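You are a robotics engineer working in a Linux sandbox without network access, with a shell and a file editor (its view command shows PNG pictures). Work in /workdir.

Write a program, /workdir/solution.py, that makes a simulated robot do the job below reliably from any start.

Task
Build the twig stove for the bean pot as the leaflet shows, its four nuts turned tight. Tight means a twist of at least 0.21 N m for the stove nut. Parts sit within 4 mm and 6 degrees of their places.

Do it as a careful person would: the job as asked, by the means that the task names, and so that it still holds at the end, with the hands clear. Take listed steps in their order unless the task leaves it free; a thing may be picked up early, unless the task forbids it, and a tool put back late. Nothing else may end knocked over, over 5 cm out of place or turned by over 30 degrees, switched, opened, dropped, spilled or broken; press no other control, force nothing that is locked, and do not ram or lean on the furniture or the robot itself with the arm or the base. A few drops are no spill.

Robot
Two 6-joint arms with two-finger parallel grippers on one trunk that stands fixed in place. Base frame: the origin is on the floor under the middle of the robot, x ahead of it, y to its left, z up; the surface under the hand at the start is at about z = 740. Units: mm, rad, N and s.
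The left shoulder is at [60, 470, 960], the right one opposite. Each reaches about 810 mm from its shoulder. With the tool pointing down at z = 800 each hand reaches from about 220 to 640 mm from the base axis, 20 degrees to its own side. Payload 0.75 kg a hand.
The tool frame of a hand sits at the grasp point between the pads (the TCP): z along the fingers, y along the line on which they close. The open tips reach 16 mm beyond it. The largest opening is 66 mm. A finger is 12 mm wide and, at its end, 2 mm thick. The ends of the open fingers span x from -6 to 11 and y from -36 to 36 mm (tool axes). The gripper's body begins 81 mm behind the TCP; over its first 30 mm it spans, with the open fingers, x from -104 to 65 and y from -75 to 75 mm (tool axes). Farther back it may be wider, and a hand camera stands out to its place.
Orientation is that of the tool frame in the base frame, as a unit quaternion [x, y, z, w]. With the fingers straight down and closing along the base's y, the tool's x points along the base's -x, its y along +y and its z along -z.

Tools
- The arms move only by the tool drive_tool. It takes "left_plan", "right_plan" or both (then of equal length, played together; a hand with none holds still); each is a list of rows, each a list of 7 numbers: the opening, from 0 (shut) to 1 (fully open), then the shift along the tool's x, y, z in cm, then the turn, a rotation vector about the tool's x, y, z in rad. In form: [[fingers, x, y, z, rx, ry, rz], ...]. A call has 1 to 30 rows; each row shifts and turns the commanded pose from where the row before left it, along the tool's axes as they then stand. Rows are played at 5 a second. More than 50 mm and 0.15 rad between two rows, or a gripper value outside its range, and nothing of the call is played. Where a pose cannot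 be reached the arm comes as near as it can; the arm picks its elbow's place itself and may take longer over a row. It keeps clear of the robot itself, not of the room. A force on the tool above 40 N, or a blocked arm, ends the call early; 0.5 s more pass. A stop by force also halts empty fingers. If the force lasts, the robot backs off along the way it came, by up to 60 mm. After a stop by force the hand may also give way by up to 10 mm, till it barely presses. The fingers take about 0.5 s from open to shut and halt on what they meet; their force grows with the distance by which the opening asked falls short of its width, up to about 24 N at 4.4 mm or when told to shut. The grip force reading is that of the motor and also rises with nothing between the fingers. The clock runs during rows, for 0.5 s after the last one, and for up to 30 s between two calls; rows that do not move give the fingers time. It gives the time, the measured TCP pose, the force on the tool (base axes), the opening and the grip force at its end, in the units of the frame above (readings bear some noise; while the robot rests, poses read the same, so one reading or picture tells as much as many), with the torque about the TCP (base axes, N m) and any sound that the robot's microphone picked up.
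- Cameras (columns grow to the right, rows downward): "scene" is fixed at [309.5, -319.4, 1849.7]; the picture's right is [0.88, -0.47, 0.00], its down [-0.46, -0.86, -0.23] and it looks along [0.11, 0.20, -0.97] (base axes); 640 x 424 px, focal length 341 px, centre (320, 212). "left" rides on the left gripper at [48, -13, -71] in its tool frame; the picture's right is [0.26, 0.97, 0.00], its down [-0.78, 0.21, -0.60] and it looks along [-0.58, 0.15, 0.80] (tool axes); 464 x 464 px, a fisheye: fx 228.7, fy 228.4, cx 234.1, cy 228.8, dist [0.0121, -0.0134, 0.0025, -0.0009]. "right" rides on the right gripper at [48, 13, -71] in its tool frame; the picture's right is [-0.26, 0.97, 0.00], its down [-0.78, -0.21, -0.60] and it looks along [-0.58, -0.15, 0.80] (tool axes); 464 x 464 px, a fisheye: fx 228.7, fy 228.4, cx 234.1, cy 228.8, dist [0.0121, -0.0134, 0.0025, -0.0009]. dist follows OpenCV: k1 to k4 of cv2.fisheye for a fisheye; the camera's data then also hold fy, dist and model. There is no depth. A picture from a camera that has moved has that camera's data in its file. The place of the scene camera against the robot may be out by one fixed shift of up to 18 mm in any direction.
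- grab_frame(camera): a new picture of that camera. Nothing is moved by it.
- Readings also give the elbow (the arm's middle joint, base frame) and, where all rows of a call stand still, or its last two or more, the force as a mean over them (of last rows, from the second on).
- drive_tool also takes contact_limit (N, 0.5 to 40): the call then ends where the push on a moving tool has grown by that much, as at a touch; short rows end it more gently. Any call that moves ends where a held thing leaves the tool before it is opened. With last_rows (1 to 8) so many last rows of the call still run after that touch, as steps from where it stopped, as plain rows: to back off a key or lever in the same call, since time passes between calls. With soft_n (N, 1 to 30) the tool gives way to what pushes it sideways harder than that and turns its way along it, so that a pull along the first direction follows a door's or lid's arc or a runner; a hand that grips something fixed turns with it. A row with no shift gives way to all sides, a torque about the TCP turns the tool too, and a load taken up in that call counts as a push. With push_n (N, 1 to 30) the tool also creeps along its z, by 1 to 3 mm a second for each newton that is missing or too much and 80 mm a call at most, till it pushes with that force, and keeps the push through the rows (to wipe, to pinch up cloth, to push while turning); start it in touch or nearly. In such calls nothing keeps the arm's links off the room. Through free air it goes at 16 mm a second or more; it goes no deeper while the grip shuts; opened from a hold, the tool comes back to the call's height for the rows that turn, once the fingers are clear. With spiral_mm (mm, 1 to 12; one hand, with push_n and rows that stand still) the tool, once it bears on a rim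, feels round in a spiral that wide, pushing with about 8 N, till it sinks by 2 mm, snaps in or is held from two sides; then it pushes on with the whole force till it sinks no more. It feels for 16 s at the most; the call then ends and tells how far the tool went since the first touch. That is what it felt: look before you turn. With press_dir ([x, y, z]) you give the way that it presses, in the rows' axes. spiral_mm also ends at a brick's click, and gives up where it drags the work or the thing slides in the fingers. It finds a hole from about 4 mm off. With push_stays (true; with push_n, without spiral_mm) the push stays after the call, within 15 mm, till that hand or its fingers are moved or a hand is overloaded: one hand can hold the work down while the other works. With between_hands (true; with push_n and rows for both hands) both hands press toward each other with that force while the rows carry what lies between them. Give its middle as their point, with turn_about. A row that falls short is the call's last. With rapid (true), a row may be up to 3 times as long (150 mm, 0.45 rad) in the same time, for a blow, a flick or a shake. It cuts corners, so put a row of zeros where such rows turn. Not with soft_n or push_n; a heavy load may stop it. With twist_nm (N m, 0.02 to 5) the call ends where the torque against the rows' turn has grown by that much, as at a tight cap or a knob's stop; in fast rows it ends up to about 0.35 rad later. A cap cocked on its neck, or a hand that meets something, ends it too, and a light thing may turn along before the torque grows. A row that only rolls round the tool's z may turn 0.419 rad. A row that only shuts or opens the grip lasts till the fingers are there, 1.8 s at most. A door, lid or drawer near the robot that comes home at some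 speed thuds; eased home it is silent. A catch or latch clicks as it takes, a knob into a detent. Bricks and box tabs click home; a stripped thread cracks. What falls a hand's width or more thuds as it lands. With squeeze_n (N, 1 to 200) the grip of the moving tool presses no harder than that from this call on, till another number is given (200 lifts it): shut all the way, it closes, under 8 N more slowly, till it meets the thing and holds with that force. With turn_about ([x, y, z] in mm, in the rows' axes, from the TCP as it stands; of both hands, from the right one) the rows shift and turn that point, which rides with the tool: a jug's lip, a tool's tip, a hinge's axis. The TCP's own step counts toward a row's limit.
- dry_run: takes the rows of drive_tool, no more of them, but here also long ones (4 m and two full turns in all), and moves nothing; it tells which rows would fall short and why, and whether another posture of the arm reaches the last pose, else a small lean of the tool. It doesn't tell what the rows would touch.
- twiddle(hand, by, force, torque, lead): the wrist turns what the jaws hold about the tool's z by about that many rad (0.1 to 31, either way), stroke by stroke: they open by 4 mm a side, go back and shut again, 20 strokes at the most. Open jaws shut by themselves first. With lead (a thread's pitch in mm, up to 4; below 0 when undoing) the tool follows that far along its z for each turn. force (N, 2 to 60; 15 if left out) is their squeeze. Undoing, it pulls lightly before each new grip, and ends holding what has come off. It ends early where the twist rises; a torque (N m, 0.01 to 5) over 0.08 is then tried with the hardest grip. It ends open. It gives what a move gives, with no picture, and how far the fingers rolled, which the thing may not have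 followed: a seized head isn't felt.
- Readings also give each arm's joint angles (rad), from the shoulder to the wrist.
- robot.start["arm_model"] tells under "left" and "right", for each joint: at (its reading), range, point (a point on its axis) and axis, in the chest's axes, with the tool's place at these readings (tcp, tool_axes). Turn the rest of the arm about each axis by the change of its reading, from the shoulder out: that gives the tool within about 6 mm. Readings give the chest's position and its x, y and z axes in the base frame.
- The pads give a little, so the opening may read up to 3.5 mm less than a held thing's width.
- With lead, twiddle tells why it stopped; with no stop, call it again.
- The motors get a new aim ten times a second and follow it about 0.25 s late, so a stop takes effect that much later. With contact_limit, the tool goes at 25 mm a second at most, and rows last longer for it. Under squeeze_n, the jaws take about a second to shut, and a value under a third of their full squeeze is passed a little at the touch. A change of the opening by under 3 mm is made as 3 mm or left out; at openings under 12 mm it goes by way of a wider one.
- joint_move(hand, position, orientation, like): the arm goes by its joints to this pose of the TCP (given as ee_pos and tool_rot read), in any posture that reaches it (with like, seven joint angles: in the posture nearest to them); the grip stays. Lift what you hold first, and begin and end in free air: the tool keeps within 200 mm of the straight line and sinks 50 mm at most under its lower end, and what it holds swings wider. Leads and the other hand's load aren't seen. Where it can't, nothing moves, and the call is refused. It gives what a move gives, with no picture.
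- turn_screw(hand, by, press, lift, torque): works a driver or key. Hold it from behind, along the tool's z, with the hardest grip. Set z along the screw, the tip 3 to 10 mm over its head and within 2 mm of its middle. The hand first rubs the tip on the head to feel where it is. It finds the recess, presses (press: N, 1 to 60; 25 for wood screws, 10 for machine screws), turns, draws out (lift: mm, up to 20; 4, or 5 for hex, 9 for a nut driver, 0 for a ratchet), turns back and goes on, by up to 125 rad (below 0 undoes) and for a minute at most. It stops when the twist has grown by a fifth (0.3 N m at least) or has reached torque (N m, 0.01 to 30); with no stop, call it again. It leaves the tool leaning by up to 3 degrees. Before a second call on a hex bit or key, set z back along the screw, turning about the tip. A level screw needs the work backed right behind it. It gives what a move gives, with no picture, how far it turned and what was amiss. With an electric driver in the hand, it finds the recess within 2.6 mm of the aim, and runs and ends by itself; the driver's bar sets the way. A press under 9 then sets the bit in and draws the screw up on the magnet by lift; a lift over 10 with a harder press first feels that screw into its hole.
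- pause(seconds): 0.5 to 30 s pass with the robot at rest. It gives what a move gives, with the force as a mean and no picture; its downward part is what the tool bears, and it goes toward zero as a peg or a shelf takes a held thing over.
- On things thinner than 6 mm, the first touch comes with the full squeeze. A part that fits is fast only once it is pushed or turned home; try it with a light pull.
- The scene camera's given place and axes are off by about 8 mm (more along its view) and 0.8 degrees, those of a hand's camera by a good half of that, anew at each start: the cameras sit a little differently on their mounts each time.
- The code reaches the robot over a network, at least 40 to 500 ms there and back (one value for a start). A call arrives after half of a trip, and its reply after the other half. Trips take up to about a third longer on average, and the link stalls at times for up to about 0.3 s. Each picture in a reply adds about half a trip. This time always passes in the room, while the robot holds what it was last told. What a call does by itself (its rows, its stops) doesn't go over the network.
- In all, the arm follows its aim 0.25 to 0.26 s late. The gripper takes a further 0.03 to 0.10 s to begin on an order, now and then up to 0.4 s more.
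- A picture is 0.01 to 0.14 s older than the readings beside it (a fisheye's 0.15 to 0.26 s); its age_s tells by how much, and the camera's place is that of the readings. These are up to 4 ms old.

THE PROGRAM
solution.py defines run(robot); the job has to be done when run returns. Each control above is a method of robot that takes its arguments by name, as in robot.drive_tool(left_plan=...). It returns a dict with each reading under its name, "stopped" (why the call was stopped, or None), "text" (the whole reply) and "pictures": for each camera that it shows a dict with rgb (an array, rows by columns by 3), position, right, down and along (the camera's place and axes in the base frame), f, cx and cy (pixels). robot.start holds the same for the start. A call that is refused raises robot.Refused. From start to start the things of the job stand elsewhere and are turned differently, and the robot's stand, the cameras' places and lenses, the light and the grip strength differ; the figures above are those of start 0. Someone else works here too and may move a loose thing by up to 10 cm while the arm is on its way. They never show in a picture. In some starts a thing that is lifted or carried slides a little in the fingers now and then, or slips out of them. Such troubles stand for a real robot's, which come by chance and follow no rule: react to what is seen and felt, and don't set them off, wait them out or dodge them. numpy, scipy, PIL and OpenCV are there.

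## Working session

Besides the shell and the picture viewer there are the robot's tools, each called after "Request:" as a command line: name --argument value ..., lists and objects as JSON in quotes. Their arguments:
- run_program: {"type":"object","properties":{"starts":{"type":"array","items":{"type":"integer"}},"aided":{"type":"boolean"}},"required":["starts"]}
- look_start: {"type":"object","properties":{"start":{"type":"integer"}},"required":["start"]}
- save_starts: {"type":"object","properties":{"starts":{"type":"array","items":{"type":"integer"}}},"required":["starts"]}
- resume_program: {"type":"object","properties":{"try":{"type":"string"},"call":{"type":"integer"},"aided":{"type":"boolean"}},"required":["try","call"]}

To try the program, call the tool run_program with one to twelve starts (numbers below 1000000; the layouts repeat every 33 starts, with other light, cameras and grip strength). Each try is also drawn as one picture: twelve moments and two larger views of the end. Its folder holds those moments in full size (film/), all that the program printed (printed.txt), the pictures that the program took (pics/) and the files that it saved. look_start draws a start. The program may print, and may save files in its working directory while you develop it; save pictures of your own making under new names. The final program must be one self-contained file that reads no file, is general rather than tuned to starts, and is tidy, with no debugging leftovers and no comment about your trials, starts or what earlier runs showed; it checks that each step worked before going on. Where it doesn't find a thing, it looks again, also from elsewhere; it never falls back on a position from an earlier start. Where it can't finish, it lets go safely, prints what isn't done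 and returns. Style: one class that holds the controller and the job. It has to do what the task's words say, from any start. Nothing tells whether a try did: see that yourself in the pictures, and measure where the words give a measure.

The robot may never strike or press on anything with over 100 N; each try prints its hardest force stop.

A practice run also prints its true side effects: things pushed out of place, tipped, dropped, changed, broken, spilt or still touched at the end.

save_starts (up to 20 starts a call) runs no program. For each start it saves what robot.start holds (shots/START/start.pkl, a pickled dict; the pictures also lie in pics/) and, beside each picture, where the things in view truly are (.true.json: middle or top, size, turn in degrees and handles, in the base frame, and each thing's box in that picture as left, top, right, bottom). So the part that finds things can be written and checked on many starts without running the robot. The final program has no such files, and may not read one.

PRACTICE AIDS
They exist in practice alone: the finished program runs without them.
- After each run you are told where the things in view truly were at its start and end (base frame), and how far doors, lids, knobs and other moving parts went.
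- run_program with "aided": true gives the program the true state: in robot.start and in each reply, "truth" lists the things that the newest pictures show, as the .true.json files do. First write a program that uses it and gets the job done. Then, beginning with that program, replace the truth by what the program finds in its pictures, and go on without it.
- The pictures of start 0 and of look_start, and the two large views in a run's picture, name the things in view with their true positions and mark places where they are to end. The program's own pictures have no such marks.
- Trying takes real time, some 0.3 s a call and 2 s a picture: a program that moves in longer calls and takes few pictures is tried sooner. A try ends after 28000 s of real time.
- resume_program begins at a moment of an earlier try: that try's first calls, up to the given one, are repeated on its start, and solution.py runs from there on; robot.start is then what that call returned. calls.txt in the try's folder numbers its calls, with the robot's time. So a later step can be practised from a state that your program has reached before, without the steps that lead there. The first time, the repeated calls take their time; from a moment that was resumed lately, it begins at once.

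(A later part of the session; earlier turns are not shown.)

```bash
cd /workdir; ls; ls dev dev/src; wc -l dev/src/*.py; cat solution.py; cat dev/build.sh; ls runs
```

```text
dev
pics
runs
shots
solution.py
start0
view
dev:
__pycache__
an.py
arms10_11.pkl
arms10_2.pkl
arms10_29.pkl
b0.py
b1.pkl
b1.py
build.sh
c1.py
common.py
dv.py
ex.py
f1.py
f2.py
geo.py
k1.py
lib.py
m1.py
m2.py
m3.py
mv.py
old
q1.py
q10.py
q2.py
q3.py
q4.py
q5.py
q6.py
q7.py
q8.py
q9.py
s1.py
s2.py
src
t0.py
t1.py

dev/src:
a_head.py
b_shape.py
c_parts.py
d_vision.py
e_arm.py
f_calib.py
g_robot.py
  114 dev/src/a_head.py
  164 dev/src/b_shape.py
   63 dev/src/c_parts.py
  260 dev/src/d_vision.py
  202 dev/src/e_arm.py
   59 dev/src/f_calib.py
  238 dev/src/g_robot.py
 1100 total
import sys
sys.path.insert(0,'/workdir/dev')
from dv import *
def run(robot):
    b=Dev(robot);b.get_bearings();b.checkpoint('calibrated')
cd /workdir/dev; cat src/*.py > lib.py
002_start1
004_start0
005_start6
006_start6
007_start30
007_start6
008_start41
008_start6
009_start41
010_start10
010_start11
010_start18
010_start2
010_start21
010_start29
011_start6
012_start6
013_start6
014_start6
015_start6
016_start6
017_start6
018_start6
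019_start37
```

```bash
cd /workdir/dev/src; cat a_head.py b_shape.py c_parts.py
```

```text
"""Builds the twig stove with two arms, guided by the hand cameras.

Lengths are in mm and angles in rad. A pose is a 4 x 4 matrix that takes points of a frame into
its parent's; a small change of pose is six numbers, a shift and a rotation vector.
"""
import itertools
from functools import cached_property

import cv2
import numpy as np
from scipy.linalg import block_diag
from scipy.spatial.transform import Rotation

cv2.setNumThreads(1)

DEG = np.pi / 180
X, Y, Z = np.eye(3)
DOWN = np.diag([-1.0, 1, -1])


# ------------------------------------------------------------------------------------- poses

def pose(place=(0, 0, 0), turn=None):
    result = np.eye(4)
    result[:3, 3] = place
    if turn is not None:
        result[:3, :3] = turn
    return result


def poses(places, turns):
    result = np.tile(np.eye(4), (len(places), 1, 1))
    result[:, :3, 3], result[:, :3, :3] = places, turns
    return result


def rotation(vector):
    return cv2.Rodrigues(np.asarray(vector, float))[0]


def rotation_vector(matrix):
    return Rotation.from_matrix(matrix[:3, :3]).as_rotvec()


def turned(vector):
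    return pose(turn=rotation(vector))


def inverse(frame):
    return pose(-frame[:3, :3].T @ frame[:3, 3], frame[:3, :3].T)


def carry(frame, points):
    return np.asarray(points) @ frame[:3, :3].T + frame[:3, 3]


def carry_all(frames, points):
    return points @ frames[:, :3, :3].transpose(0, 2, 1) + frames[:, None, :3, 3]


def from_change(change):
    return pose(change[:3], rotation(change[3:]))


def to_change(frame):
    return np.r_[frame[:3, 3], rotation_vector(frame)]


def raised(frame, height, up=Z):
    return pose(height * up) @ frame


def upright(frame, height):
    """The frame set level at this height."""
    return pose((*frame[:2, 3], height), rotation(Z * np.arctan2(frame[1, 0], frame[0, 0])))


def spins(count):
    """So many evenly spread turns about the z axis."""
    return np.array([turned(Z * 2 * np.pi * index / count) for index in range(count)])


def grid(x0, x1, y0, y1, step):
    return np.array([(x, y, 0) for x in np.arange(x0, x1 + 1, step) for y in np.arange(y0, y1 + 1, step)], float)


def between(start, end, shares):
    """Poses on the straight way from one pose to another."""
    twist = rotation_vector(end @ inverse(start))
    return np.array([pose(start[:3, 3] + share * (end - start)[:3, 3], rotation(share * twist) @ start[:3, :3])
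                     for share in shares])


def norm(vectors):
    return np.linalg.norm(vectors, axis=-1)


def unit(vectors):
    return vectors / (norm(vectors)[..., None] + 1e-12)


def adjoint(frame):
    """Takes a small change of pose from a frame into its parent."""
    result = np.kron(np.eye(2), frame[:3, :3])
    result[:3, 3:] = np.cross(frame[:3, 3], frame[:3, :3].T).T
    return result


def doubt(shift, turn, about=None):
    """Covariance of a pose; shift (mm) and turn (degrees) are deviations in the frame `about`."""
    spread = np.diag(np.r_[np.ones(3) * shift, np.ones(3) * turn * DEG] ** 2)
    return spread if about is None else adjoint(about) @ spread @ adjoint(about).T


# ------------------------------------------------------------------------------------ shapes

class Shape:
    """A solid of boxes (x0, x1, y0, y1, z0, z1) and rods (x, y, radius, z0, z1), less bores.

    Bores are given like rods. Rings (centre, axis, radius) are further outlines on its faces.
    Between the two heights `rounded` it shows no edges.
    """

    def __init__(self, boxes=(), rods=(), bores=(), rings=(), rounded=(0, 0), step=2.5):
        boxes = np.sort(np.array(boxes, float).reshape(-1, 3, 2))
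        self.low, self.high = boxes[..., 0], boxes[..., 1]
        self.rods = np.array(rods, float).reshape(-1, 5)
        self.bores = np.array(bores, float).reshape(-1, 5)
        self.rings, self.rounded, self.step = rings, rounded, step
        corners = [self.low, self.high]
        for x, y, radius, z0, z1 in self.rods:
            corners.append([[x - radius, y - radius, z0], [x + radius, y + radius, z1]])
        corners = np.vstack(corners)
        self.bounds = np.array([corners.min(0), corners.max(0)])
        self.middle = self.bounds.mean(0)
        self.radius = norm(self.bounds[1] - self.middle)

    @staticmethod
    def _rod_distance(points, rods):
        across = np.hypot(points[:, None, 0] - rods[:, 0], points[:, None, 1] - rods[:, 1]) - rods[:, 2]
        along = np.maximum(rods[:, 3] - points[:, None, 2], points[:, None, 2] - rods[:, 4])
        outside = np.hypot(np.maximum(across, 0), np.maximum(along, 0))
        return (outside + np.minimum(np.maximum(across, along), 0)).min(1, initial=1e6)

    def distance(self, points):
        """Distance of each point from the surface, below zero inside."""
        beyond = np.maximum(self.low - points[:, None], points[:, None] - self.high)
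        boxes = norm(np.maximum(beyond, 0)) + np.minimum(beyond.max(2), 0)
        solid = np.minimum(boxes.min(1, initial=1e6), self._rod_distance(points, self.rods))
        return np.maximum(solid, -self._rod_distance(points, self.bores))

    def _line(self, start, end):
        count = max(1, round(norm(end - start) / self.step))
        share = (np.arange(count)[:, None] + 0.5) / count
        return start + share * (end - start), np.tile((end - start) / count, (count, 1))

    def _circle(self, centre, axis, radius):
        count = max(12, round(2 * np.pi * radius / self.step))
        angle = np.arange(count)[:, None] * 2 * np.pi / count
        first = np.roll(axis, 1)
        outward = np.cos(angle) * first + np.sin(angle) * np.cross(axis, first)
        return centre + radius * outward, np.cross(axis, outward) * 2 * np.pi * radius / count, outward

    @cached_property
    def creases(self):
        """Points on the solid's edges, each with the short piece of edge that it stands for."""
        pieces = []
        for low, high in zip(self.low, self.high):
            for axis, first, second in itertools.product(range(3), (0, 1), (0, 1)):
                start = np.where(np.roll([0, first, second], axis), high, low)
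                end = np.where(np.roll([1, first, second], axis), high, low)
                points, runs = self._line(start, end)
                pieces.append((points, runs, np.tile(np.roll(Y, axis), (len(points), 1))))
        for x, y, radius, *heights in np.vstack([self.rods, self.bores]):
            pieces += [self._circle(np.array([x, y, z]), Z, radius) for z in heights]
        points, runs, first = (np.vstack(column) for column in zip(*pieces))
        second = np.cross(unit(runs), first)
        filled = sum(self.distance(points + a * first + b * second) < 0
                     for a, b in itertools.product((-0.2, 0.2), repeat=2))
        rings = [self._circle(np.array(centre, float), axis, radius) for centre, axis, radius in self.rings]
        return (np.vstack([points[filled % 2 == 1]] + [ring[0] for ring in rings]),
                np.vstack([runs[filled % 2 == 1]] + [ring[1] for ring in rings]))

    def outline(self, eye):
        """The edges, and the flanks of the rods as seen from this point."""
        pieces = [self.creases]
        for x, y, radius, z0, z1 in self.rods:
            away = np.hypot(eye[0] - x, eye[1] - y)
            if away > 1.2 * radius:
                for side in (-1, 1):
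                    angle = np.arctan2(eye[1] - y, eye[0] - x) + side * np.arccos(radius / away)
                    foot = np.array([x + radius * np.cos(angle), y + radius * np.sin(angle), 0])
                    pieces.append(self._line(foot + z0 * Z, foot + z1 * Z))
        points, runs = (np.vstack(column) for column in zip(*pieces))
        sharp = (points[:, 2] <= self.rounded[0]) | (points[:, 2] >= self.rounded[1])
        return points[sharp], runs[sharp]

    @cached_property
    def balls(self):
        """Balls (x, y, z, radius) of no size along the edges, which stand for the solid on a move."""
        points = self.creases[0]
        points = points[np.unique(np.round(points / 7), axis=0, return_index=True)[1]]
        return np.c_[points, np.zeros(len(points))]

    @staticmethod
    def _through_circles(points, ways, rods):
        dx, dy = points[:, :1] - rods[:, 0], points[:, 1:2] - rods[:, 1]
        square = ways[:, :1] ** 2 + ways[:, 1:2] ** 2
        nearest = -(dx * ways[:, :1] + dy * ways[:, 1:2]) / square
        half = np.sqrt(np.maximum(nearest ** 2 - (dx * dx + dy * dy - rods[:, 2] ** 2) / square, 0))
        return nearest - half, nearest + half

    @staticmethod
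    def _through_slabs(points, ways, low, high):
        enter, leave = 0.0, np.inf
        for axis in range(points.shape[1]):
            first = (low[:, axis] - points[:, axis, None]) / ways[:, axis, None]
            second = (high[:, axis] - points[:, axis, None]) / ways[:, axis, None]
            enter = np.maximum(enter, np.minimum(first, second))
            leave = np.minimum(leave, np.maximum(first, second))
        return enter, leave

    def hides(self, points, eye, margin=-0.05):
        """Which points the solid, grown by the margin, hides from the eye."""
        ways = unit(eye - points) + 1e-9
        enter, leave = self._through_slabs(points, ways, self.bounds[:1] - margin, self.bounds[1:] + margin)
        hidden = (enter < leave)[:, 0]
        if not hidden.any():
            return hidden
        points, ways = points[hidden], ways[hidden]
        rods = self.rods + margin * np.array([0, 0, 1, -1, 1])
        box_in, box_out = self._through_slabs(points, ways, self.low - margin, self.high + margin)
        end_in, end_out = self._through_slabs(points[:, 2:], ways[:, 2:], rods[:, 3:4], rods[:, 4:])
        rod_in, rod_out = self._through_circles(points, ways, rods)
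        enter = np.hstack([box_in, np.maximum(end_in, rod_in)])
        leave = np.hstack([box_out, np.minimum(end_out, rod_out)])
        struck = (enter < leave) & (enter < norm(eye - points)[:, None])
        for bore in self.bores - margin * np.array([0, 0, 1, 0, 0]):
            bore_in, bore_out = self._through_circles(points, ways, bore[None])
            struck &= (enter < bore_in) | (leave > bore_out)
        hidden[hidden] = struck.any(1)
        return hidden


class Thing:
    """A shape at a pose. A part of the stove also has a kind and, once it is fitted, a seat."""

    def __init__(self, shape, frame, kind=None):
        self.shape, self.pose, self.kind, self.seat = shape, frame, kind, None

    @property
    def middle(self):
        return carry(self.pose, self.shape.middle)


def screened(points, eye, things):
    """Which of the points the things hide from the eye."""
    hidden = np.zeros(len(points), bool)
    for thing in things:
        back = inverse(thing.pose)
        hidden |= thing.shape.hides(carry(back, points), carry(back, eye), 0.7)
    return hidden


def clearance(frames, balls, things, most=30.0):
    """For each frame, the least gap between the things and the balls that ride in that frame."""
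    centres = carry_all(frames, balls[:, :3])
    radii = np.broadcast_to(balls[:, 3], centres.shape[:2])
    gaps = np.full(radii.shape, most)
    for thing in things:
        near = norm(centres - thing.middle) < thing.shape.radius + radii + gaps
        local = carry(inverse(thing.pose), centres[near])
        close = norm(local - np.clip(local, *thing.shape.bounds)) <= np.maximum(radii[near] + gaps[near], 0)
        near[near] = close
        gaps[near] = np.minimum(gaps[near], thing.shape.distance(local[close]) - radii[near])
    return gaps.min(1)


# ------------------------------------------------------------------------------------- parts

def mirrored(boxes):
    """The boxes and their mirror images to the left and right."""
    return [(x0, x1, side * y0, side * y1, z0, z1) for x0, x1, y0, y1, z0, z1 in boxes for side in SIDES]


def all_round(boxes):
    """The boxes and their copies on the other three sides of a square."""
    result = list(boxes)
    for _ in range(3):
        boxes = [(-y0, -y1, x0, x1, z0, z1) for x0, x1, y0, y1, z0, z1 in boxes]
        result += boxes
    return result


SIDES = (-1, 1)
TABLE, BOARD_TOP = 740.0, 752.0
STUDS = [(75 * x, 75 * y) for x in SIDES for y in SIDES]
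REST_HOLES = [(61, 0), (0, 61), (-61, 0), (0, -61)]
VENTS = [((14.5 * index, 1.5 * side, 89), Y, 2.7) for index in range(-3, 4) for side in SIDES]

BRICK_RACKS, WALL_RACKS = (-130, -178, -226), (-273, -313, -353, -393)
STRIP_HOLES = (-135, -185, -235, -285, -339, -381)

SLAB_AND_STRIP = [(-160, 160, -425, 425, -12, 0), (-100, -70, -401, -115, 0, 16)]
BOARD = Shape(
    SLAB_AND_STRIP
    + [(30, 120, y + 2 * side, y + 6.5 * side, 0, 20) for y in WALL_RACKS for side in SIDES]
    + [(50, 110, y + 11 * side, y + 16 * side, 0, 18) for y in BRICK_RACKS for side in SIDES],
    bores=[(-85, y, 4.5, 0.3, 16) for y in STRIP_HOLES])
BASE = Shape(
    [(-134.3, 87, -87.2, 87.2, 10.5, 20.1), (69.5, 72, -47, 47, 20, 30.2)]
    + mirrored([(-47, 47, 69.5, 72, 20, 30.2), (46, 72, 44.4, 47, 20, 30.2),
                (44.4, 47, 46, 72, 20, 30.2), (-47, -44.4, 46, 72, 20, 30.2)])
    + all_round([(46, 48.5, -48.5, 48.5, 20, 30.2), (68.2, 82, 68.2, 82, 20, 120)]
                + mirrored([(60.5, 75, 69.5, 72.6, 20, 119), (60.5, 75, 77.5, 80.5, 20, 119)])),
    [(x, y, 3, 120, 139) for x, y in STUDS] + [(-113.2, 21 * side, 9, 20, 33.8) for side in SIDES],
    [(-113.2, 21 * side, 4.5, 20.1, 33.8) for side in SIDES])
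PAN = Shape([(-44, 44, -44, 44, 0, 2)] + all_round([(42, 44, -44, 44, 0, 22)]))
GRATE = Shape([(-44, 44, 13.33 * index - 4, 13.33 * index + 4, 8, 13.2) for index in range(-3, 4)]
              + [(33 * side, 44 * side, -44, 44, 8, 13.2) for side in SIDES] + [(-17.7, 17.7, -3.6, 3.6, 13, 29)]
              + all_round([(33, 40, 33, 40, 0, 8)]))
BRICK = Shape([(-43, 43, -9, 9, 0, 86)])
WALL = Shape([(-67, 67, -1.5, 1.5, 0, 99)], rings=VENTS)
FRONT = Shape([(-67, 67, -1.5, 1.5, 0, 31), (-67, 67, -1.5, 1.5, 79.3, 99)]
              + [(34 * side, 67 * side, -1.5, 1.5, 0, 99) for side in SIDES], rings=VENTS)
TOP = Shape([(-87, 87, -87, 87, 0, 3)], [(0, 0, 42.1, 3, 19)],
            [(0, 0, 39, 0, 19)] + [(x, y, 4.5, 0, 3) for x, y in STUDS] + [(x, y, 4.8, 0, 3) for x, y in REST_HOLES])
NUT = Shape(rods=[(0, 0, 8, 0, 3.8), (0, 0, 13.8, 3.8, 15)], bores=[(0, 0, 3.7, 0, 15)], step=0.8)
REST = Shape(rods=[(0, 0, 3.6, 0, 13), (0, 0, 9.5, 13, 41), (0, 0, 7.2, 41, 45)], rounded=(40.9, 44.9), step=0.8)
BAR = Shape([(-28.7, 28.7, -5.9, 5.9, 23.8, 36)], [(21 * side, 0, 3.5, 0, 23.8) for side in SIDES], step=1)
RACKED_BOXES = ([(37, 123, y - 9, y + 9, 0, 86) for y in BRICK_RACKS]
                + [(8, 142, y - 1.5, y + 1.5, 0, 99) for y in WALL_RACKS])
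RACKED = Shape(RACKED_BOXES)
LAID_BOARD = Shape(SLAB_AND_STRIP + RACKED_BOXES + [(-27, 147, 241, 415, 10, 13)])
LEAFLET = Shape([(185, 450, -20, 540, -12, 320)])
TABLE_TOP = Shape([(180, 1000, -900, 900, TABLE - 40, TABLE)])
STAND = Shape([(-200, 183, -650, 650, 700, 836)], [(60, 470 * side, 70, 836, 1000) for side in SIDES])
GRIPPER = Shape([(-30, 30, -78, 78, -115, -81), (30, 68, -30, 30, -95, -62), (-108, 0, -30, 30, -150, -85),
                 (-38, 38, -50, 50, -235, -115)])
```

```bash
cd /workdir/dev/src; cat d_vision.py e_arm.py
```

```text
# ---------------------------------------------------------------------------------- pictures

class Picture:
    """A camera's picture and its edges; `frame` is the pose of the camera."""

    DIRECTIONS = 8
    CONTRAST = 0.025
    PINHOLE = (1 / 3, 2 / 15, 17 / 315, 62 / 2835)

    def __init__(self, data):
        rgb = np.asarray(data["rgb"], np.float32)
        self.rgb = np.asarray(data["rgb"], np.uint8) #DEV
        axes = np.array([data["right"], data["down"], data["along"]]).T
        self.frame = pose(data["position"], Rotation.from_matrix(axes).as_matrix())
        self.focal = np.array([data["f"], data.get("fy", data["f"])], np.float32)
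        self.centre = np.array([data["cx"], data["cy"]], np.float32)
        self.bend = np.float32([*data.get("dist", self.PINHOLE)[::-1], 1])
        rows, columns = np.indices(rgb.shape[:2])
        self.clear = np.hypot(columns - self.centre[0], rows - self.centre[1]) < 1.065 * self.focal[0]
        self.clear[[0, 1, -2, -1]] = self.clear[:, [0, 1, -2, -1]] = False
        self.shade = cv2.GaussianBlur(np.log(rgb + 60), (0, 0), 0.6)
        self.arm = self.joints = None

    @property
    def eye(self):
        return self.frame[:3, 3]

    def cover(self, corners):
        """Masks what a convex piece with these corners hides."""
        depth = unit(corners.mean(0))
        flat = corners / (corners @ depth)[:, None]
        rim = flat[cv2.convexHull(np.float32(np.cross(flat, depth)[:, :2]), returnPoints=False)[:, 0]]
        rim = np.linspace(rim, np.roll(rim, -1, 0), 6, endpoint=False, axis=1).reshape(-1, 3)
        border = [np.round(self.pixels(rim)).astype(np.int32)]
        hidden = cv2.fillPoly(np.zeros(self.clear.shape, np.uint8), border, 1)
        self.clear &= cv2.polylines(hidden, border, True, 1, 5) == 0

    def pixels(self, points):
        """Where points of the camera's frame show."""
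        aside = np.sqrt(points[..., 0] ** 2 + points[..., 1] ** 2 + 1e-12)
        angle = np.arctan2(aside, points[..., 2])
        scale = angle * np.polyval(self.bend, np.minimum(angle, 1.4) ** 2) / aside
        return points[..., :2] * scale[..., None] * self.focal + self.centre

    def cells(self, pixels):
        rows, columns = self.clear.shape
        return (np.clip(pixels[..., 1] + 0.5, 0, rows - 1).astype(int),
                np.clip(pixels[..., 0] + 0.5, 0, columns - 1).astype(int))

    def shows(self, points, things=()):
        """Which points of the base frame are in view."""
        shown = self.clear[self.cells(self.pixels(carry(inverse(self.frame), points)))]
        shown[shown] = ~screened(points[shown], self.eye, things)
        return shown

    def _worth(self, strength):
        return strength ** 2 / (strength ** 2 + self.CONTRAST ** 2)

    @cached_property
    def edge_nearness(self):
        """For each direction, a map that is high on edges that face that way and fades off them."""
        across = cv2.Sobel(self.shade, -1, 1, 0, scale=1 / 8)
        down = cv2.Sobel(self.shade, -1, 0, 1, scale=1 / 8)
        mean = np.full((1, 3), 1 / 3)
        xx, yy, xy = (cv2.transform(a * b, mean) for a, b in ((across, across), (down, down), (across, down)))
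        strength, facing = np.sqrt(xx + yy), np.arctan2(2 * xy, xx - yy) / 2
        rows, columns = np.indices(strength.shape, np.float32)
        dx, dy = np.cos(facing), np.sin(facing)
        beside = np.maximum(cv2.remap(strength, columns + dx, rows + dy, cv2.INTER_LINEAR),
                            cv2.remap(strength, columns - dx, rows - dy, cv2.INTER_LINEAR))
        crest = (strength >= beside) & self.clear
        worth, facing = self._worth(strength[crest]), facing[crest]
        kernels = [cv2.getStructuringElement(kind, (3, 3)) for kind in (cv2.MORPH_CROSS, cv2.MORPH_RECT)]
        maps = np.zeros((self.DIRECTIONS, *strength.shape), np.float32)
        for index, layer in enumerate(maps):
            layer[crest] = worth * np.cos(facing - index * np.pi / self.DIRECTIONS) ** 8
            for kernel in kernels * 3:
                np.maximum(layer, 0.72 * cv2.dilate(layer, kernel), out=layer)
        maps[:, ~self.clear] = 0.2
        return maps

    def edges_across(self, pixels, normals, reach):
        """Offsets and worth of the edges that cross each normal within so many pixels."""
        offsets = np.arange(-reach - 1, reach + 1.1, 0.5)
        line = pixels[:, None] + offsets[:, None] * normals[:, None]
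        aside = (normals[:, ::-1] * [1.2, -1.2])[:, None]
        left, middle, right = (cv2.remap(self.shade, (line + side * aside).astype(np.float32), None, cv2.INTER_CUBIC)
                               for side in (-1, 0, 1))
        profile = (left + middle + right) / 3
        strength = norm(profile[:, 2:] - profile[:, :-2]) / 3 ** 0.5
        skew = norm(right - left)[:, 2:-2] / 3 ** 0.5 / 2.4
        before, peak, after = strength[:, :-2], strength[:, 1:-1], strength[:, 2:]
        crest = (peak > before) & (peak >= after) & (skew < 0.7 * peak) & self.clear[self.cells(line[:, 2:-2])]
        worth = self._worth(peak) * crest * (peak / (strength.max(1, keepdims=True) + 1e-9)) ** 0.3
        places = offsets[2:-2] + crest * 0.25 * (after - before) / np.maximum(2 * peak - before - after, 1e-9)
        best = np.argsort(-worth, axis=1)[:, :3]
        return np.take_along_axis(places, best, 1), np.take_along_axis(worth, best, 1)


class Trace:
    """Evenly spread points of as much of a shape's outline as a picture can show."""

    def __init__(self, picture, shape, frame, others, most):
        self.picture, self.back = picture, inverse(picture.frame)
        eye, seen = carry(inverse(frame), picture.eye), self.back @ frame
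        points, runs = shape.outline(eye)
        pixels = picture.pixels(carry(seen, points))
        strokes = picture.pixels(carry(seen, points + runs)) - pixels
        lengths = norm(strokes) * picture.clear[picture.cells(pixels)]
        spacing = max(2.0, lengths.sum() / most)
        chosen = np.diff(np.floor(np.cumsum(np.minimum(lengths, spacing)) / spacing), prepend=0) > 0
        chosen[chosen] = ~shape.hides(points[chosen], eye)
        chosen[chosen] = ~screened(carry(frame, points[chosen]), picture.eye, others)
        self.points, self.runs = points[chosen], runs[chosen]
        self.length = np.maximum(lengths[chosen], spacing).sum()
        facing = np.arctan2(-strokes[chosen, 0], strokes[chosen, 1]) / np.pi
        self.facing = np.round(facing * picture.DIRECTIONS).astype(int) % picture.DIRECTIONS

    def __len__(self):
        return len(self.points)

    def nearness(self, frames):
        """For each of some poses near the trace's own, how near its points lie to edges, summed up."""
        pixels = self.picture.pixels(carry_all(np.float32(self.back @ frames), np.float32(self.points)))
        return self.picture.edge_nearness[(self.facing, *self.picture.cells(pixels))].sum(1)

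    def project(self, frame):
        """Pixels and normals of the points, and how the pixels move with the pose."""
        frame = self.back @ frame
        seen = carry(frame, self.points)
        pixels = self.picture.pixels(seen)
        slope = np.stack([self.picture.pixels(seen + 0.01 * axis) - pixels for axis in frame[:3, :3].T], -1) * 100
        along = unit(np.einsum("nij,nj->ni", slope, self.runs))
        return pixels, along[:, ::-1] * [1, -1], np.concatenate([slope, np.cross(self.points[:, None], slope)], 2)

    def edges(self, frame, reach):
        """How the points move across the outline with the pose, and the edges that lie that way.

        At a short reach, an edge counts only for the line of the outline that it is nearest to.
        """
        pixels, normals, motion = self.project(frame)
        motion = np.einsum("ni,nij->nj", normals, motion)
        places, worth = self.picture.edges_across(pixels, normals, reach)
        if reach <= 3:
            pixels, normals = np.float32(pixels), np.float32(normals)
            tangents = normals[:, ::-1] * np.float32([1, -1])
            across, along = (ways @ pixels.T - (ways * pixels).sum(1, keepdims=True) for ways in (normals, tangents))
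            across *= (np.abs(along) < 0.6 * self.length / len(self)) & (np.abs(normals @ normals.T) > 0.9)
            worth *= places < 0.6 * np.where(across > 0.8, across, np.inf).min(1, keepdims=True)
            worth *= places > 0.6 * np.where(across < -0.8, across, -np.inf).max(1, keepdims=True)
        return motion, places, worth


class Match:
    """A shape's pose as fitted to pictures.

    `share` is how much of its visible outline lies on their edges, `length` that outline's length
    in pixels, `information` what the pictures alone tell of the pose, and `surprise` how far the
    pose is from the one expected, in squared deviations.
    """

    def __init__(self, frame, share=0.0, length=0.0, information=np.zeros((6, 6)), surprise=0.0):
        self.pose, self.share, self.length = frame, share, length
        self.information, self.surprise = information, surprise

    @property
    def merit(self):
        return self.share - 0.002 * self.surprise


class Fit:
    """Fits a shape to the edges of some pictures, near a guess of its pose with a given covariance."""

    def __init__(self, pictures, shape, guess, spread, others=()):
        self.pictures, self.shape, self.others = pictures, shape, others
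        self.guess, self.spread, self.firmness = guess, spread, np.linalg.inv(spread)

    def _traces(self, frame, most):
        most = max(100, most / len(self.pictures))
        traces = (Trace(picture, self.shape, frame, self.others, most) for picture in self.pictures)
        return [trace for trace in traces if len(trace) >= 10]

    def _search(self, traces, count):
        """Promising poses, by annealed random search."""
        random, total = np.random.default_rng(0), sum(map(len, traces))
        root = np.linalg.cholesky(self.spread)
        scaled = np.vstack([trace.project(self.guess)[2] for trace in traces]).reshape(-1, 6) @ root
        sizes, ways = np.linalg.eigh(scaled.T @ scaled / total)
        sizes, root = np.sqrt(np.maximum(sizes, 1e-9)), root @ ways

        def frames(draws):
            changes = draws @ root.T
            return self.guess @ poses(changes[:, :3], Rotation.from_rotvec(changes[:, 3:]).as_matrix())

        def scores(draws):
            tried = frames(draws)
            return sum(trace.nearness(tried) for trace in traces) / total - 0.002 * (draws ** 2).sum(1)

        draws = random.normal(size=(int(np.clip(12 * np.prod(1 + sizes / 2), 200, 2500)), 6))
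        draws[0] = 0
        values = scores(draws)
        for keep, tries, stride in ((24, 16, 3.0), (14, 20, 2.0), (8, 24, 1.2), (count, 30, 0.7)):
            leaders = []
            for index in np.argsort(-values)[:200]:
                if len(leaders) < keep and (norm((draws[leaders] - draws[index]) * sizes) > 2.5).all():
                    leaders.append(index)
            steps = random.normal(size=(len(leaders), tries, 6)) * np.minimum(0.6 * stride / sizes, 0.6)
            steps[:, 0] = 0
            trials = draws[leaders, None] + steps
            values = scores(trials.reshape(-1, 6)).reshape(-1, tries)
            draws, values = trials[np.arange(len(leaders)), values.argmax(1)], values.max(1)
        return list(frames(draws[values > 0.8 * values.max() - 0.01]))

    def _settle(self, traces, frame, widths):
        """Draws the outline onto the nearest edges, heeding ever nearer ones."""
        edges = [trace.edges(frame, round(2 * widths[0] + 1)) for trace in traces]
        motion, places, worth = (np.vstack(column) for column in zip(*edges))
        before, change = to_change(inverse(self.guess) @ frame), np.zeros(6)
        trust = min(1.0, 150 / len(places)) / 0.6 ** 2
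        for width in widths:
            misses = places - (motion @ change)[:, None]
            likely = worth * np.exp(-0.5 * (misses / width) ** 2)
            weights = likely / (likely.sum(1, keepdims=True) + 0.15) * trust
            information = motion.T @ (weights.sum(1)[:, None] * motion)
            pull = motion.T @ (weights * misses).sum(1) - self.firmness @ (before + change)
            change = change + np.linalg.solve(information + self.firmness, pull)
        share = (worth * np.exp(-0.5 * ((places - (motion @ change)[:, None]) / 0.9) ** 2)).max(1).mean()
        length, total = sum(trace.length for trace in traces), before + change
        return Match(frame @ from_change(change), share, length, information, total @ self.firmness @ total)

    def best(self, rivals=4):
        """The best match, after so many rival poses have been followed up."""
        few, traces = self._traces(self.guess, 220), self._traces(self.guess, 450)
        if not few or not traces:
            return Match(self.guess)
        starts = self._search(few, rivals) + [self.guess]
        best = max((self._settle(traces, start, (2, 2, 1.5, 1.5, 1, 1, 1)) for start in starts), key=merit)
        traces = self._traces(best.pose, 900)
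        if not traces:
            return Match(self.guess)
        for widths in ((1.5, 1.5, 1.2, 1, 1), (1, 0.8, 0.7, 0.7), (0.7, 0.7, 0.7)):
            best = self._settle(traces, best.pose, widths)
        return best


def merit(match):
    return match.merit


def scan(pictures, shape, stances, places, others=(), most=60):
    """Tries each stance of the shape at all of some neighbouring places; gives scores and poses, best first."""
    found = []
    for stance in stances:
        frames = poses(places + stance[:3, 3], stance[:3, :3])
        traces = [Trace(picture, shape, pose(places.mean(0)) @ stance, others, most) for picture in pictures]
        scores = sum(trace.nearness(frames) for trace in traces) / (sum(map(len, traces)) + 10)
        found.append((scores.max(), frames[scores.argmax()]))
    return sorted(found, key=lambda pair: -pair[0])


# -------------------------------------------------------------------------------------- arms

class Hand:
    """The gripper at a given opening, in the tool frame."""

    EDGES = [((8.52, 0.97, 19.14), (19.09, 24.47, -34.31), 40), ((-0.9, 0.02, 17.08), (-24.04, 6.25, -48.32), 40),
             ((9.31, 0.04, 16.88), (-0.9, 0.02, 17.08), 8), ((9.31, 0.04, 16.88), (19.18, 6.14, -37.4), 20),
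             ((2.65, 1.92, -0.66), (-15.69, 6.91, -52.02), 25), ((2.65, 1.92, -0.66), (10.57, 5.89, -40.8), 20)]
    SCREWS = [(12.45, 8.07, -61.2), (0.57, 7.9, -61.22), (-11.19, 7.68, -61.25)]
    TIP = np.array([(9.3, 0, 17), (9.3, 2, 17), (-1, 0, 17), (-1, 2, 17)])
    KNEE = np.array([(19.5, 6, -38), (19.5, 25.5, -37), (-21, 5.5, -38), (-21, 25.5, -37)])
    ROOT = np.array([(x, y, z) for x in (-26, 19.5) for y in (6.5, 26.5) for z in (-50, -80)])
    BULGE = np.array([(18 + 11 * np.cos(angle), y, -48.5 + 11 * np.sin(angle))
                      for angle in np.linspace(-2, 2, 11) for y in (6.3, 26.5)])

    def __init__(self, opening):
        self.opening = opening

    def both(self, points):
        return [(points + Y * self.opening / 2) * [1, side, 1] for side in SIDES]

    def outline(self, eye):
        """The edges of the fingers that show to the hand's own camera."""
        points, runs = [], []
        for start, end, count in self.EDGES:
            points.append(start + np.linspace(0.04, 0.9, count)[:, None] * np.subtract(end, start))
            runs.append(np.tile(np.subtract(end, start) / count, (count, 1)))
        outward = np.array([rotation(Y * index * np.pi / 4)[0] for index in range(8)])
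        for screw in self.SCREWS:
            points.append(screw + 0.9 * outward)
            runs.append(np.cross(Y, outward))
        runs = np.vstack(runs)
        return np.vstack(self.both(np.vstack(points))), np.vstack([runs * [1, side, 1] for side in SIDES])

    def hides(self, points, eye):
        return np.zeros(len(points), bool)

    def pieces(self):
        """Corners of convex pieces that cover the fingers."""
        pieces = (np.vstack([self.TIP, self.KNEE]), np.vstack([self.KNEE, self.ROOT]), self.BULGE)
        return [finger for piece in pieces for finger in self.both(piece)]

    def fingers(self):
        """The fingers as a stack of boxes."""
        layers = [self.TIP + share * (self.KNEE - self.TIP) for share in (0, 0.1, 0.2, 0.35, 0.5, 0.75, 1)]
        pieces = [np.vstack(pair) for pair in zip(layers, layers[1:] + [np.vstack([self.ROOT, self.BULGE])])]
        return Shape([np.c_[finger.min(0), finger.max(0)] for piece in pieces for finger in self.both(piece)])

    def balls(self):
        """Balls (x, y, z, radius) that cover the fingers, the gripper's body and the wrist."""
        balls = []
        for share in (0, 0.07, 0.15, 0.25, 0.38, 0.54, 0.74, 1):
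            corners = self.TIP + share * (self.KNEE - self.TIP)
            radius = (corners[1, 1] - corners[0, 1]) / 2
            row = np.linspace(corners[:2].mean(0) - 0.7 * radius * X, corners[2:].mean(0) + 0.7 * radius * X, 3)
            balls += [(*centre, radius) for centre in np.vstack(self.both(row - Z))]
        balls += [(*centre, 16) for centre in np.vstack(self.both(np.array([(-14, 16, -58), (16, 16, -54)])))]
        balls += [(x, y, -96, 18) for x in (-16, 16) for y in np.linspace(-62, 62, 7)]
        balls += [(52, y, -78, 17) for y in (-14, 14)] + [(30, 0, -96, 22)]
        balls += [(x, y, z, 24) for x, z in ((-50, -115), (-84, -106), (-90, -130)) for y in (-8, 8)]
        balls += [(0, y, z, 38) for y in (-22, 22) for z in (-125, -165, -200)]
        return np.array(balls)


class Arm:
    """One arm: its geometry, what has been learnt of its errors, and its latest readings.

    The six joints are waist, shoulder, elbow, forearm roll, wrist pitch and wrist roll.
    """

    UPPER, CRANK, FORE, HAND = 305.85, 0.19595, 300.0, 199.8
    LOW = np.array([-2.4, -1.6, 0.36, -2.9, 0.3, -2.95])
    HIGH = np.array([2.4, 1.19, 2.8, 2.9, 2.16, 2.95])
    MOUNT = pose((48.3, 12.9, -70.6), Rotation.from_matrix(
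        [[-0.25668, -0.77553, -0.57677], [0.9665, -0.20576, -0.15345], [0.00033, -0.59684, 0.80236]]).as_matrix())
    LINK = Shape(rods=[(0, 0, 45, -40, 300)])
    ERROR_SPREAD = np.array([0.02, 0.03, 0.03, 0.04, 0.04, 0.08, 0.015, 0.015, 0.015, 0.015])

    def __init__(self, side):
        self.side = side
        self.sign = 1 if side == "right" else -1
        self.signs = np.array([self.sign, 1, 1, self.sign, 1, self.sign])
        self.shoulder = np.array([60, -470 * self.sign, 960.0])
        self.mount = np.diag([1, self.sign, 1, 1]) @ self.MOUNT @ np.diag([self.sign, 1, 1, 1])
        self.errors = np.zeros(10)
        self.joints = self.command = np.zeros(6)
        self.way, self.lead = np.zeros(6), np.zeros(6)
        self.width = self.opening = 66.0
        self.force, self.twist = np.zeros(3), 0.0
        self.load = self.hold = None
        self.home, self.parked = pose((310, -480 * self.sign, 1030), DOWN), True

    def links(self, joints):
        """The frames of the six joints and of the tool, by the drawings."""
        frame, frames = pose(self.shoulder), []
        reaches = (0, 0, self.UPPER, self.FORE, 0, 0)
        for axis, reach, angle in zip((Z, Y, Y, Z, Y, Z), reaches, joints + self.CRANK * np.array([0, 1, -1, 0, 0, 0])):
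            frame = frame @ pose(Z * reach, rotation(axis * angle))
            frames.append(frame)
        return frames + [frame @ pose(Z * self.HAND)]

    def jacobian(self, joints, point=(0, 0, 0)):
        """How a point of the tool shifts, and the tool turns, with each joint."""
        *frames, tool = self.links(joints)
        axes = np.array([frame[:3, column] for frame, column in zip(frames, (2, 1, 1, 2, 1, 2))])
        return np.hstack([np.cross(axes, carry(tool, point) - np.array(frames)[:, :3, 3]), axes]).T

    def burden(self, joints):
        """Roughly how hard the arm's weight turns each joint, in parts of the most that it can."""
        _, shoulder, elbow, roll, pitch, _ = joints.T
        level, steep = np.sin(shoulder + elbow), np.cos(shoulder + elbow)
        on_elbow = level + 0.3 * (steep * np.sin(pitch) * np.cos(roll) + level * np.cos(pitch))
        return np.array([0 * level, 0.8 * np.sin(shoulder + self.CRANK) + 0.5 * on_elbow, on_elbow,
                         -level * np.sin(pitch) * np.sin(roll),
                         level * np.cos(pitch) * np.cos(roll) + steep * np.sin(pitch), 0 * level]).T

    def bend(self, joints):
        """By how much the joints truly stand beyond their readings."""
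        return self.errors[:6] + np.r_[0, self.errors[6:], 0] * self.burden(joints)

    def tool_at(self, joints):
        return self.links(joints + self.bend(joints))[-1]

    @property
    def tool(self):
        return self.tool_at(self.joints)

    def tools_at(self, path):
        return np.array([self.tool_at(joints) for joints in path])

    def bulk(self):
        """The arm and its hand as things that can be in the way."""
        _, upper, fore, *_, tool = self.links(self.joints + self.bend(self.joints))
        return [Thing(self.LINK, upper), Thing(self.LINK, fore), Thing(GRIPPER, tool),
                Thing(Hand(self.width).fingers(), tool)]

    def balls(self):
        """Balls in the tool's frame that cover the hand and what it holds."""
        balls = Hand(max(self.width, self.opening)).balls()
        if self.load:
            balls = np.vstack([balls, self.load.shape.balls @ self.hold.T + np.r_[self.hold[:3, 3], 0]])
        return balls

    def solve(self, tools):
        """The joint readings for one or more true poses of the tool; the elbow is straight if they are too far."""
        wrist = tools[..., :3, 3] - self.HAND * tools[..., :3, 2] - self.shoulder
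        cosine = np.clip((norm(wrist) ** 2 - self.UPPER ** 2 - self.FORE ** 2) / (2 * self.UPPER * self.FORE), -1, 1)
        waist, elbow = np.arctan2(wrist[..., 1], wrist[..., 0]), np.arccos(cosine)
        shoulder = (np.arctan2(norm(wrist[..., :2]), wrist[..., 2])
                    - np.arctan2(self.FORE * np.sin(elbow), self.UPPER + self.FORE * cosine))
        rest = Rotation.from_euler("zy", -np.stack([waist, shoulder + elbow], -1)).as_matrix() @ tools[..., :3, :3]
        true = np.stack([waist, shoulder - self.CRANK, elbow + self.CRANK, np.arctan2(rest[..., 1, 2], rest[..., 0, 2]),
                         np.arccos(np.clip(rest[..., 2, 2], -1, 1)), np.arctan2(rest[..., 2, 1], -rest[..., 2, 0])], -1)
        return true - self.bend(true - self.bend(true))

    def rise(self, joints, height):
        """The joints' way straight up to this height, as nearly as the arm reaches."""
        tool = self.tool_at(joints)
        climb = height - tool[2, 3]
        if climb < 1:
            return [joints]
        path = self.solve(np.array([raised(tool, step) for step in np.linspace(0, climb, int(climb / 20) + 2)[1:]]))
        return [joints, *np.clip(path, self.LOW + 0.04, self.HIGH - 0.04)]

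    def leeway(self, joints):
        """How far the joints are from the nearest of their limits."""
        return np.minimum(joints - self.LOW, self.HIGH - joints).min(-1)

    def sag(self, joints):
        return -np.array([0, 0.02, 0.007, 0.005, 0.005, 0]) * self.burden(joints)

    def slack(self, joints):
        """How far each joint's command has to run ahead to overcome its friction."""
        return (np.array([2.5, 5, 4, 3, 4, 1.5]) + np.array([0, 10, 4, 2, 2, 0]) * np.abs(self.burden(joints))) / 1000

    def read(self, reply):
        """Takes in the readings; the tool's position is read more finely than the joints."""
        joints = np.delete(reply[f"{self.side}_joint angles"], 2) * self.signs
        miss = reply[f"{self.side}_ee_pos"] - self.links(joints)[-1][:3, 3]
        joints = joints + np.linalg.pinv(self.jacobian(joints)[:3]) @ miss
        moved = np.abs(joints - self.joints) > 0.0015
        most = 1.5 * self.slack(joints) + np.abs(self.sag(joints))
        self.way = np.where(moved, np.sign(joints - self.joints), self.way)
        self.lead = np.where(moved, np.clip(self.command - joints - self.sag(joints), -most, most), self.lead)
        self.joints, self.width = joints, reply[f"{self.side}_width"]
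        self.force = np.array(reply[f"{self.side}_ft_force"])
        self.twist = self.tool[:3, 2] @ reply[f"{self.side}_torque"]
        if self.load:
            self.load.pose = self.tool @ self.hold

    def commands(self, path):
        """The commands that take the joints along the path against their sag and friction."""
        lead, last, result = self.command - self.joints - self.sag(self.joints), self.joints, []
        for joints in path:
            way = np.sign(joints - last) * (np.abs(joints - last) > 0.0007)
            needed = self.lead + 0.85 * (way * self.slack(joints) - self.way * self.slack(self.joints))
            lead = np.where(way * needed > way * lead, needed, lead)
            last = np.where(way, joints, last)
            result.append(joints + self.sag(joints) + lead)
        return result
```

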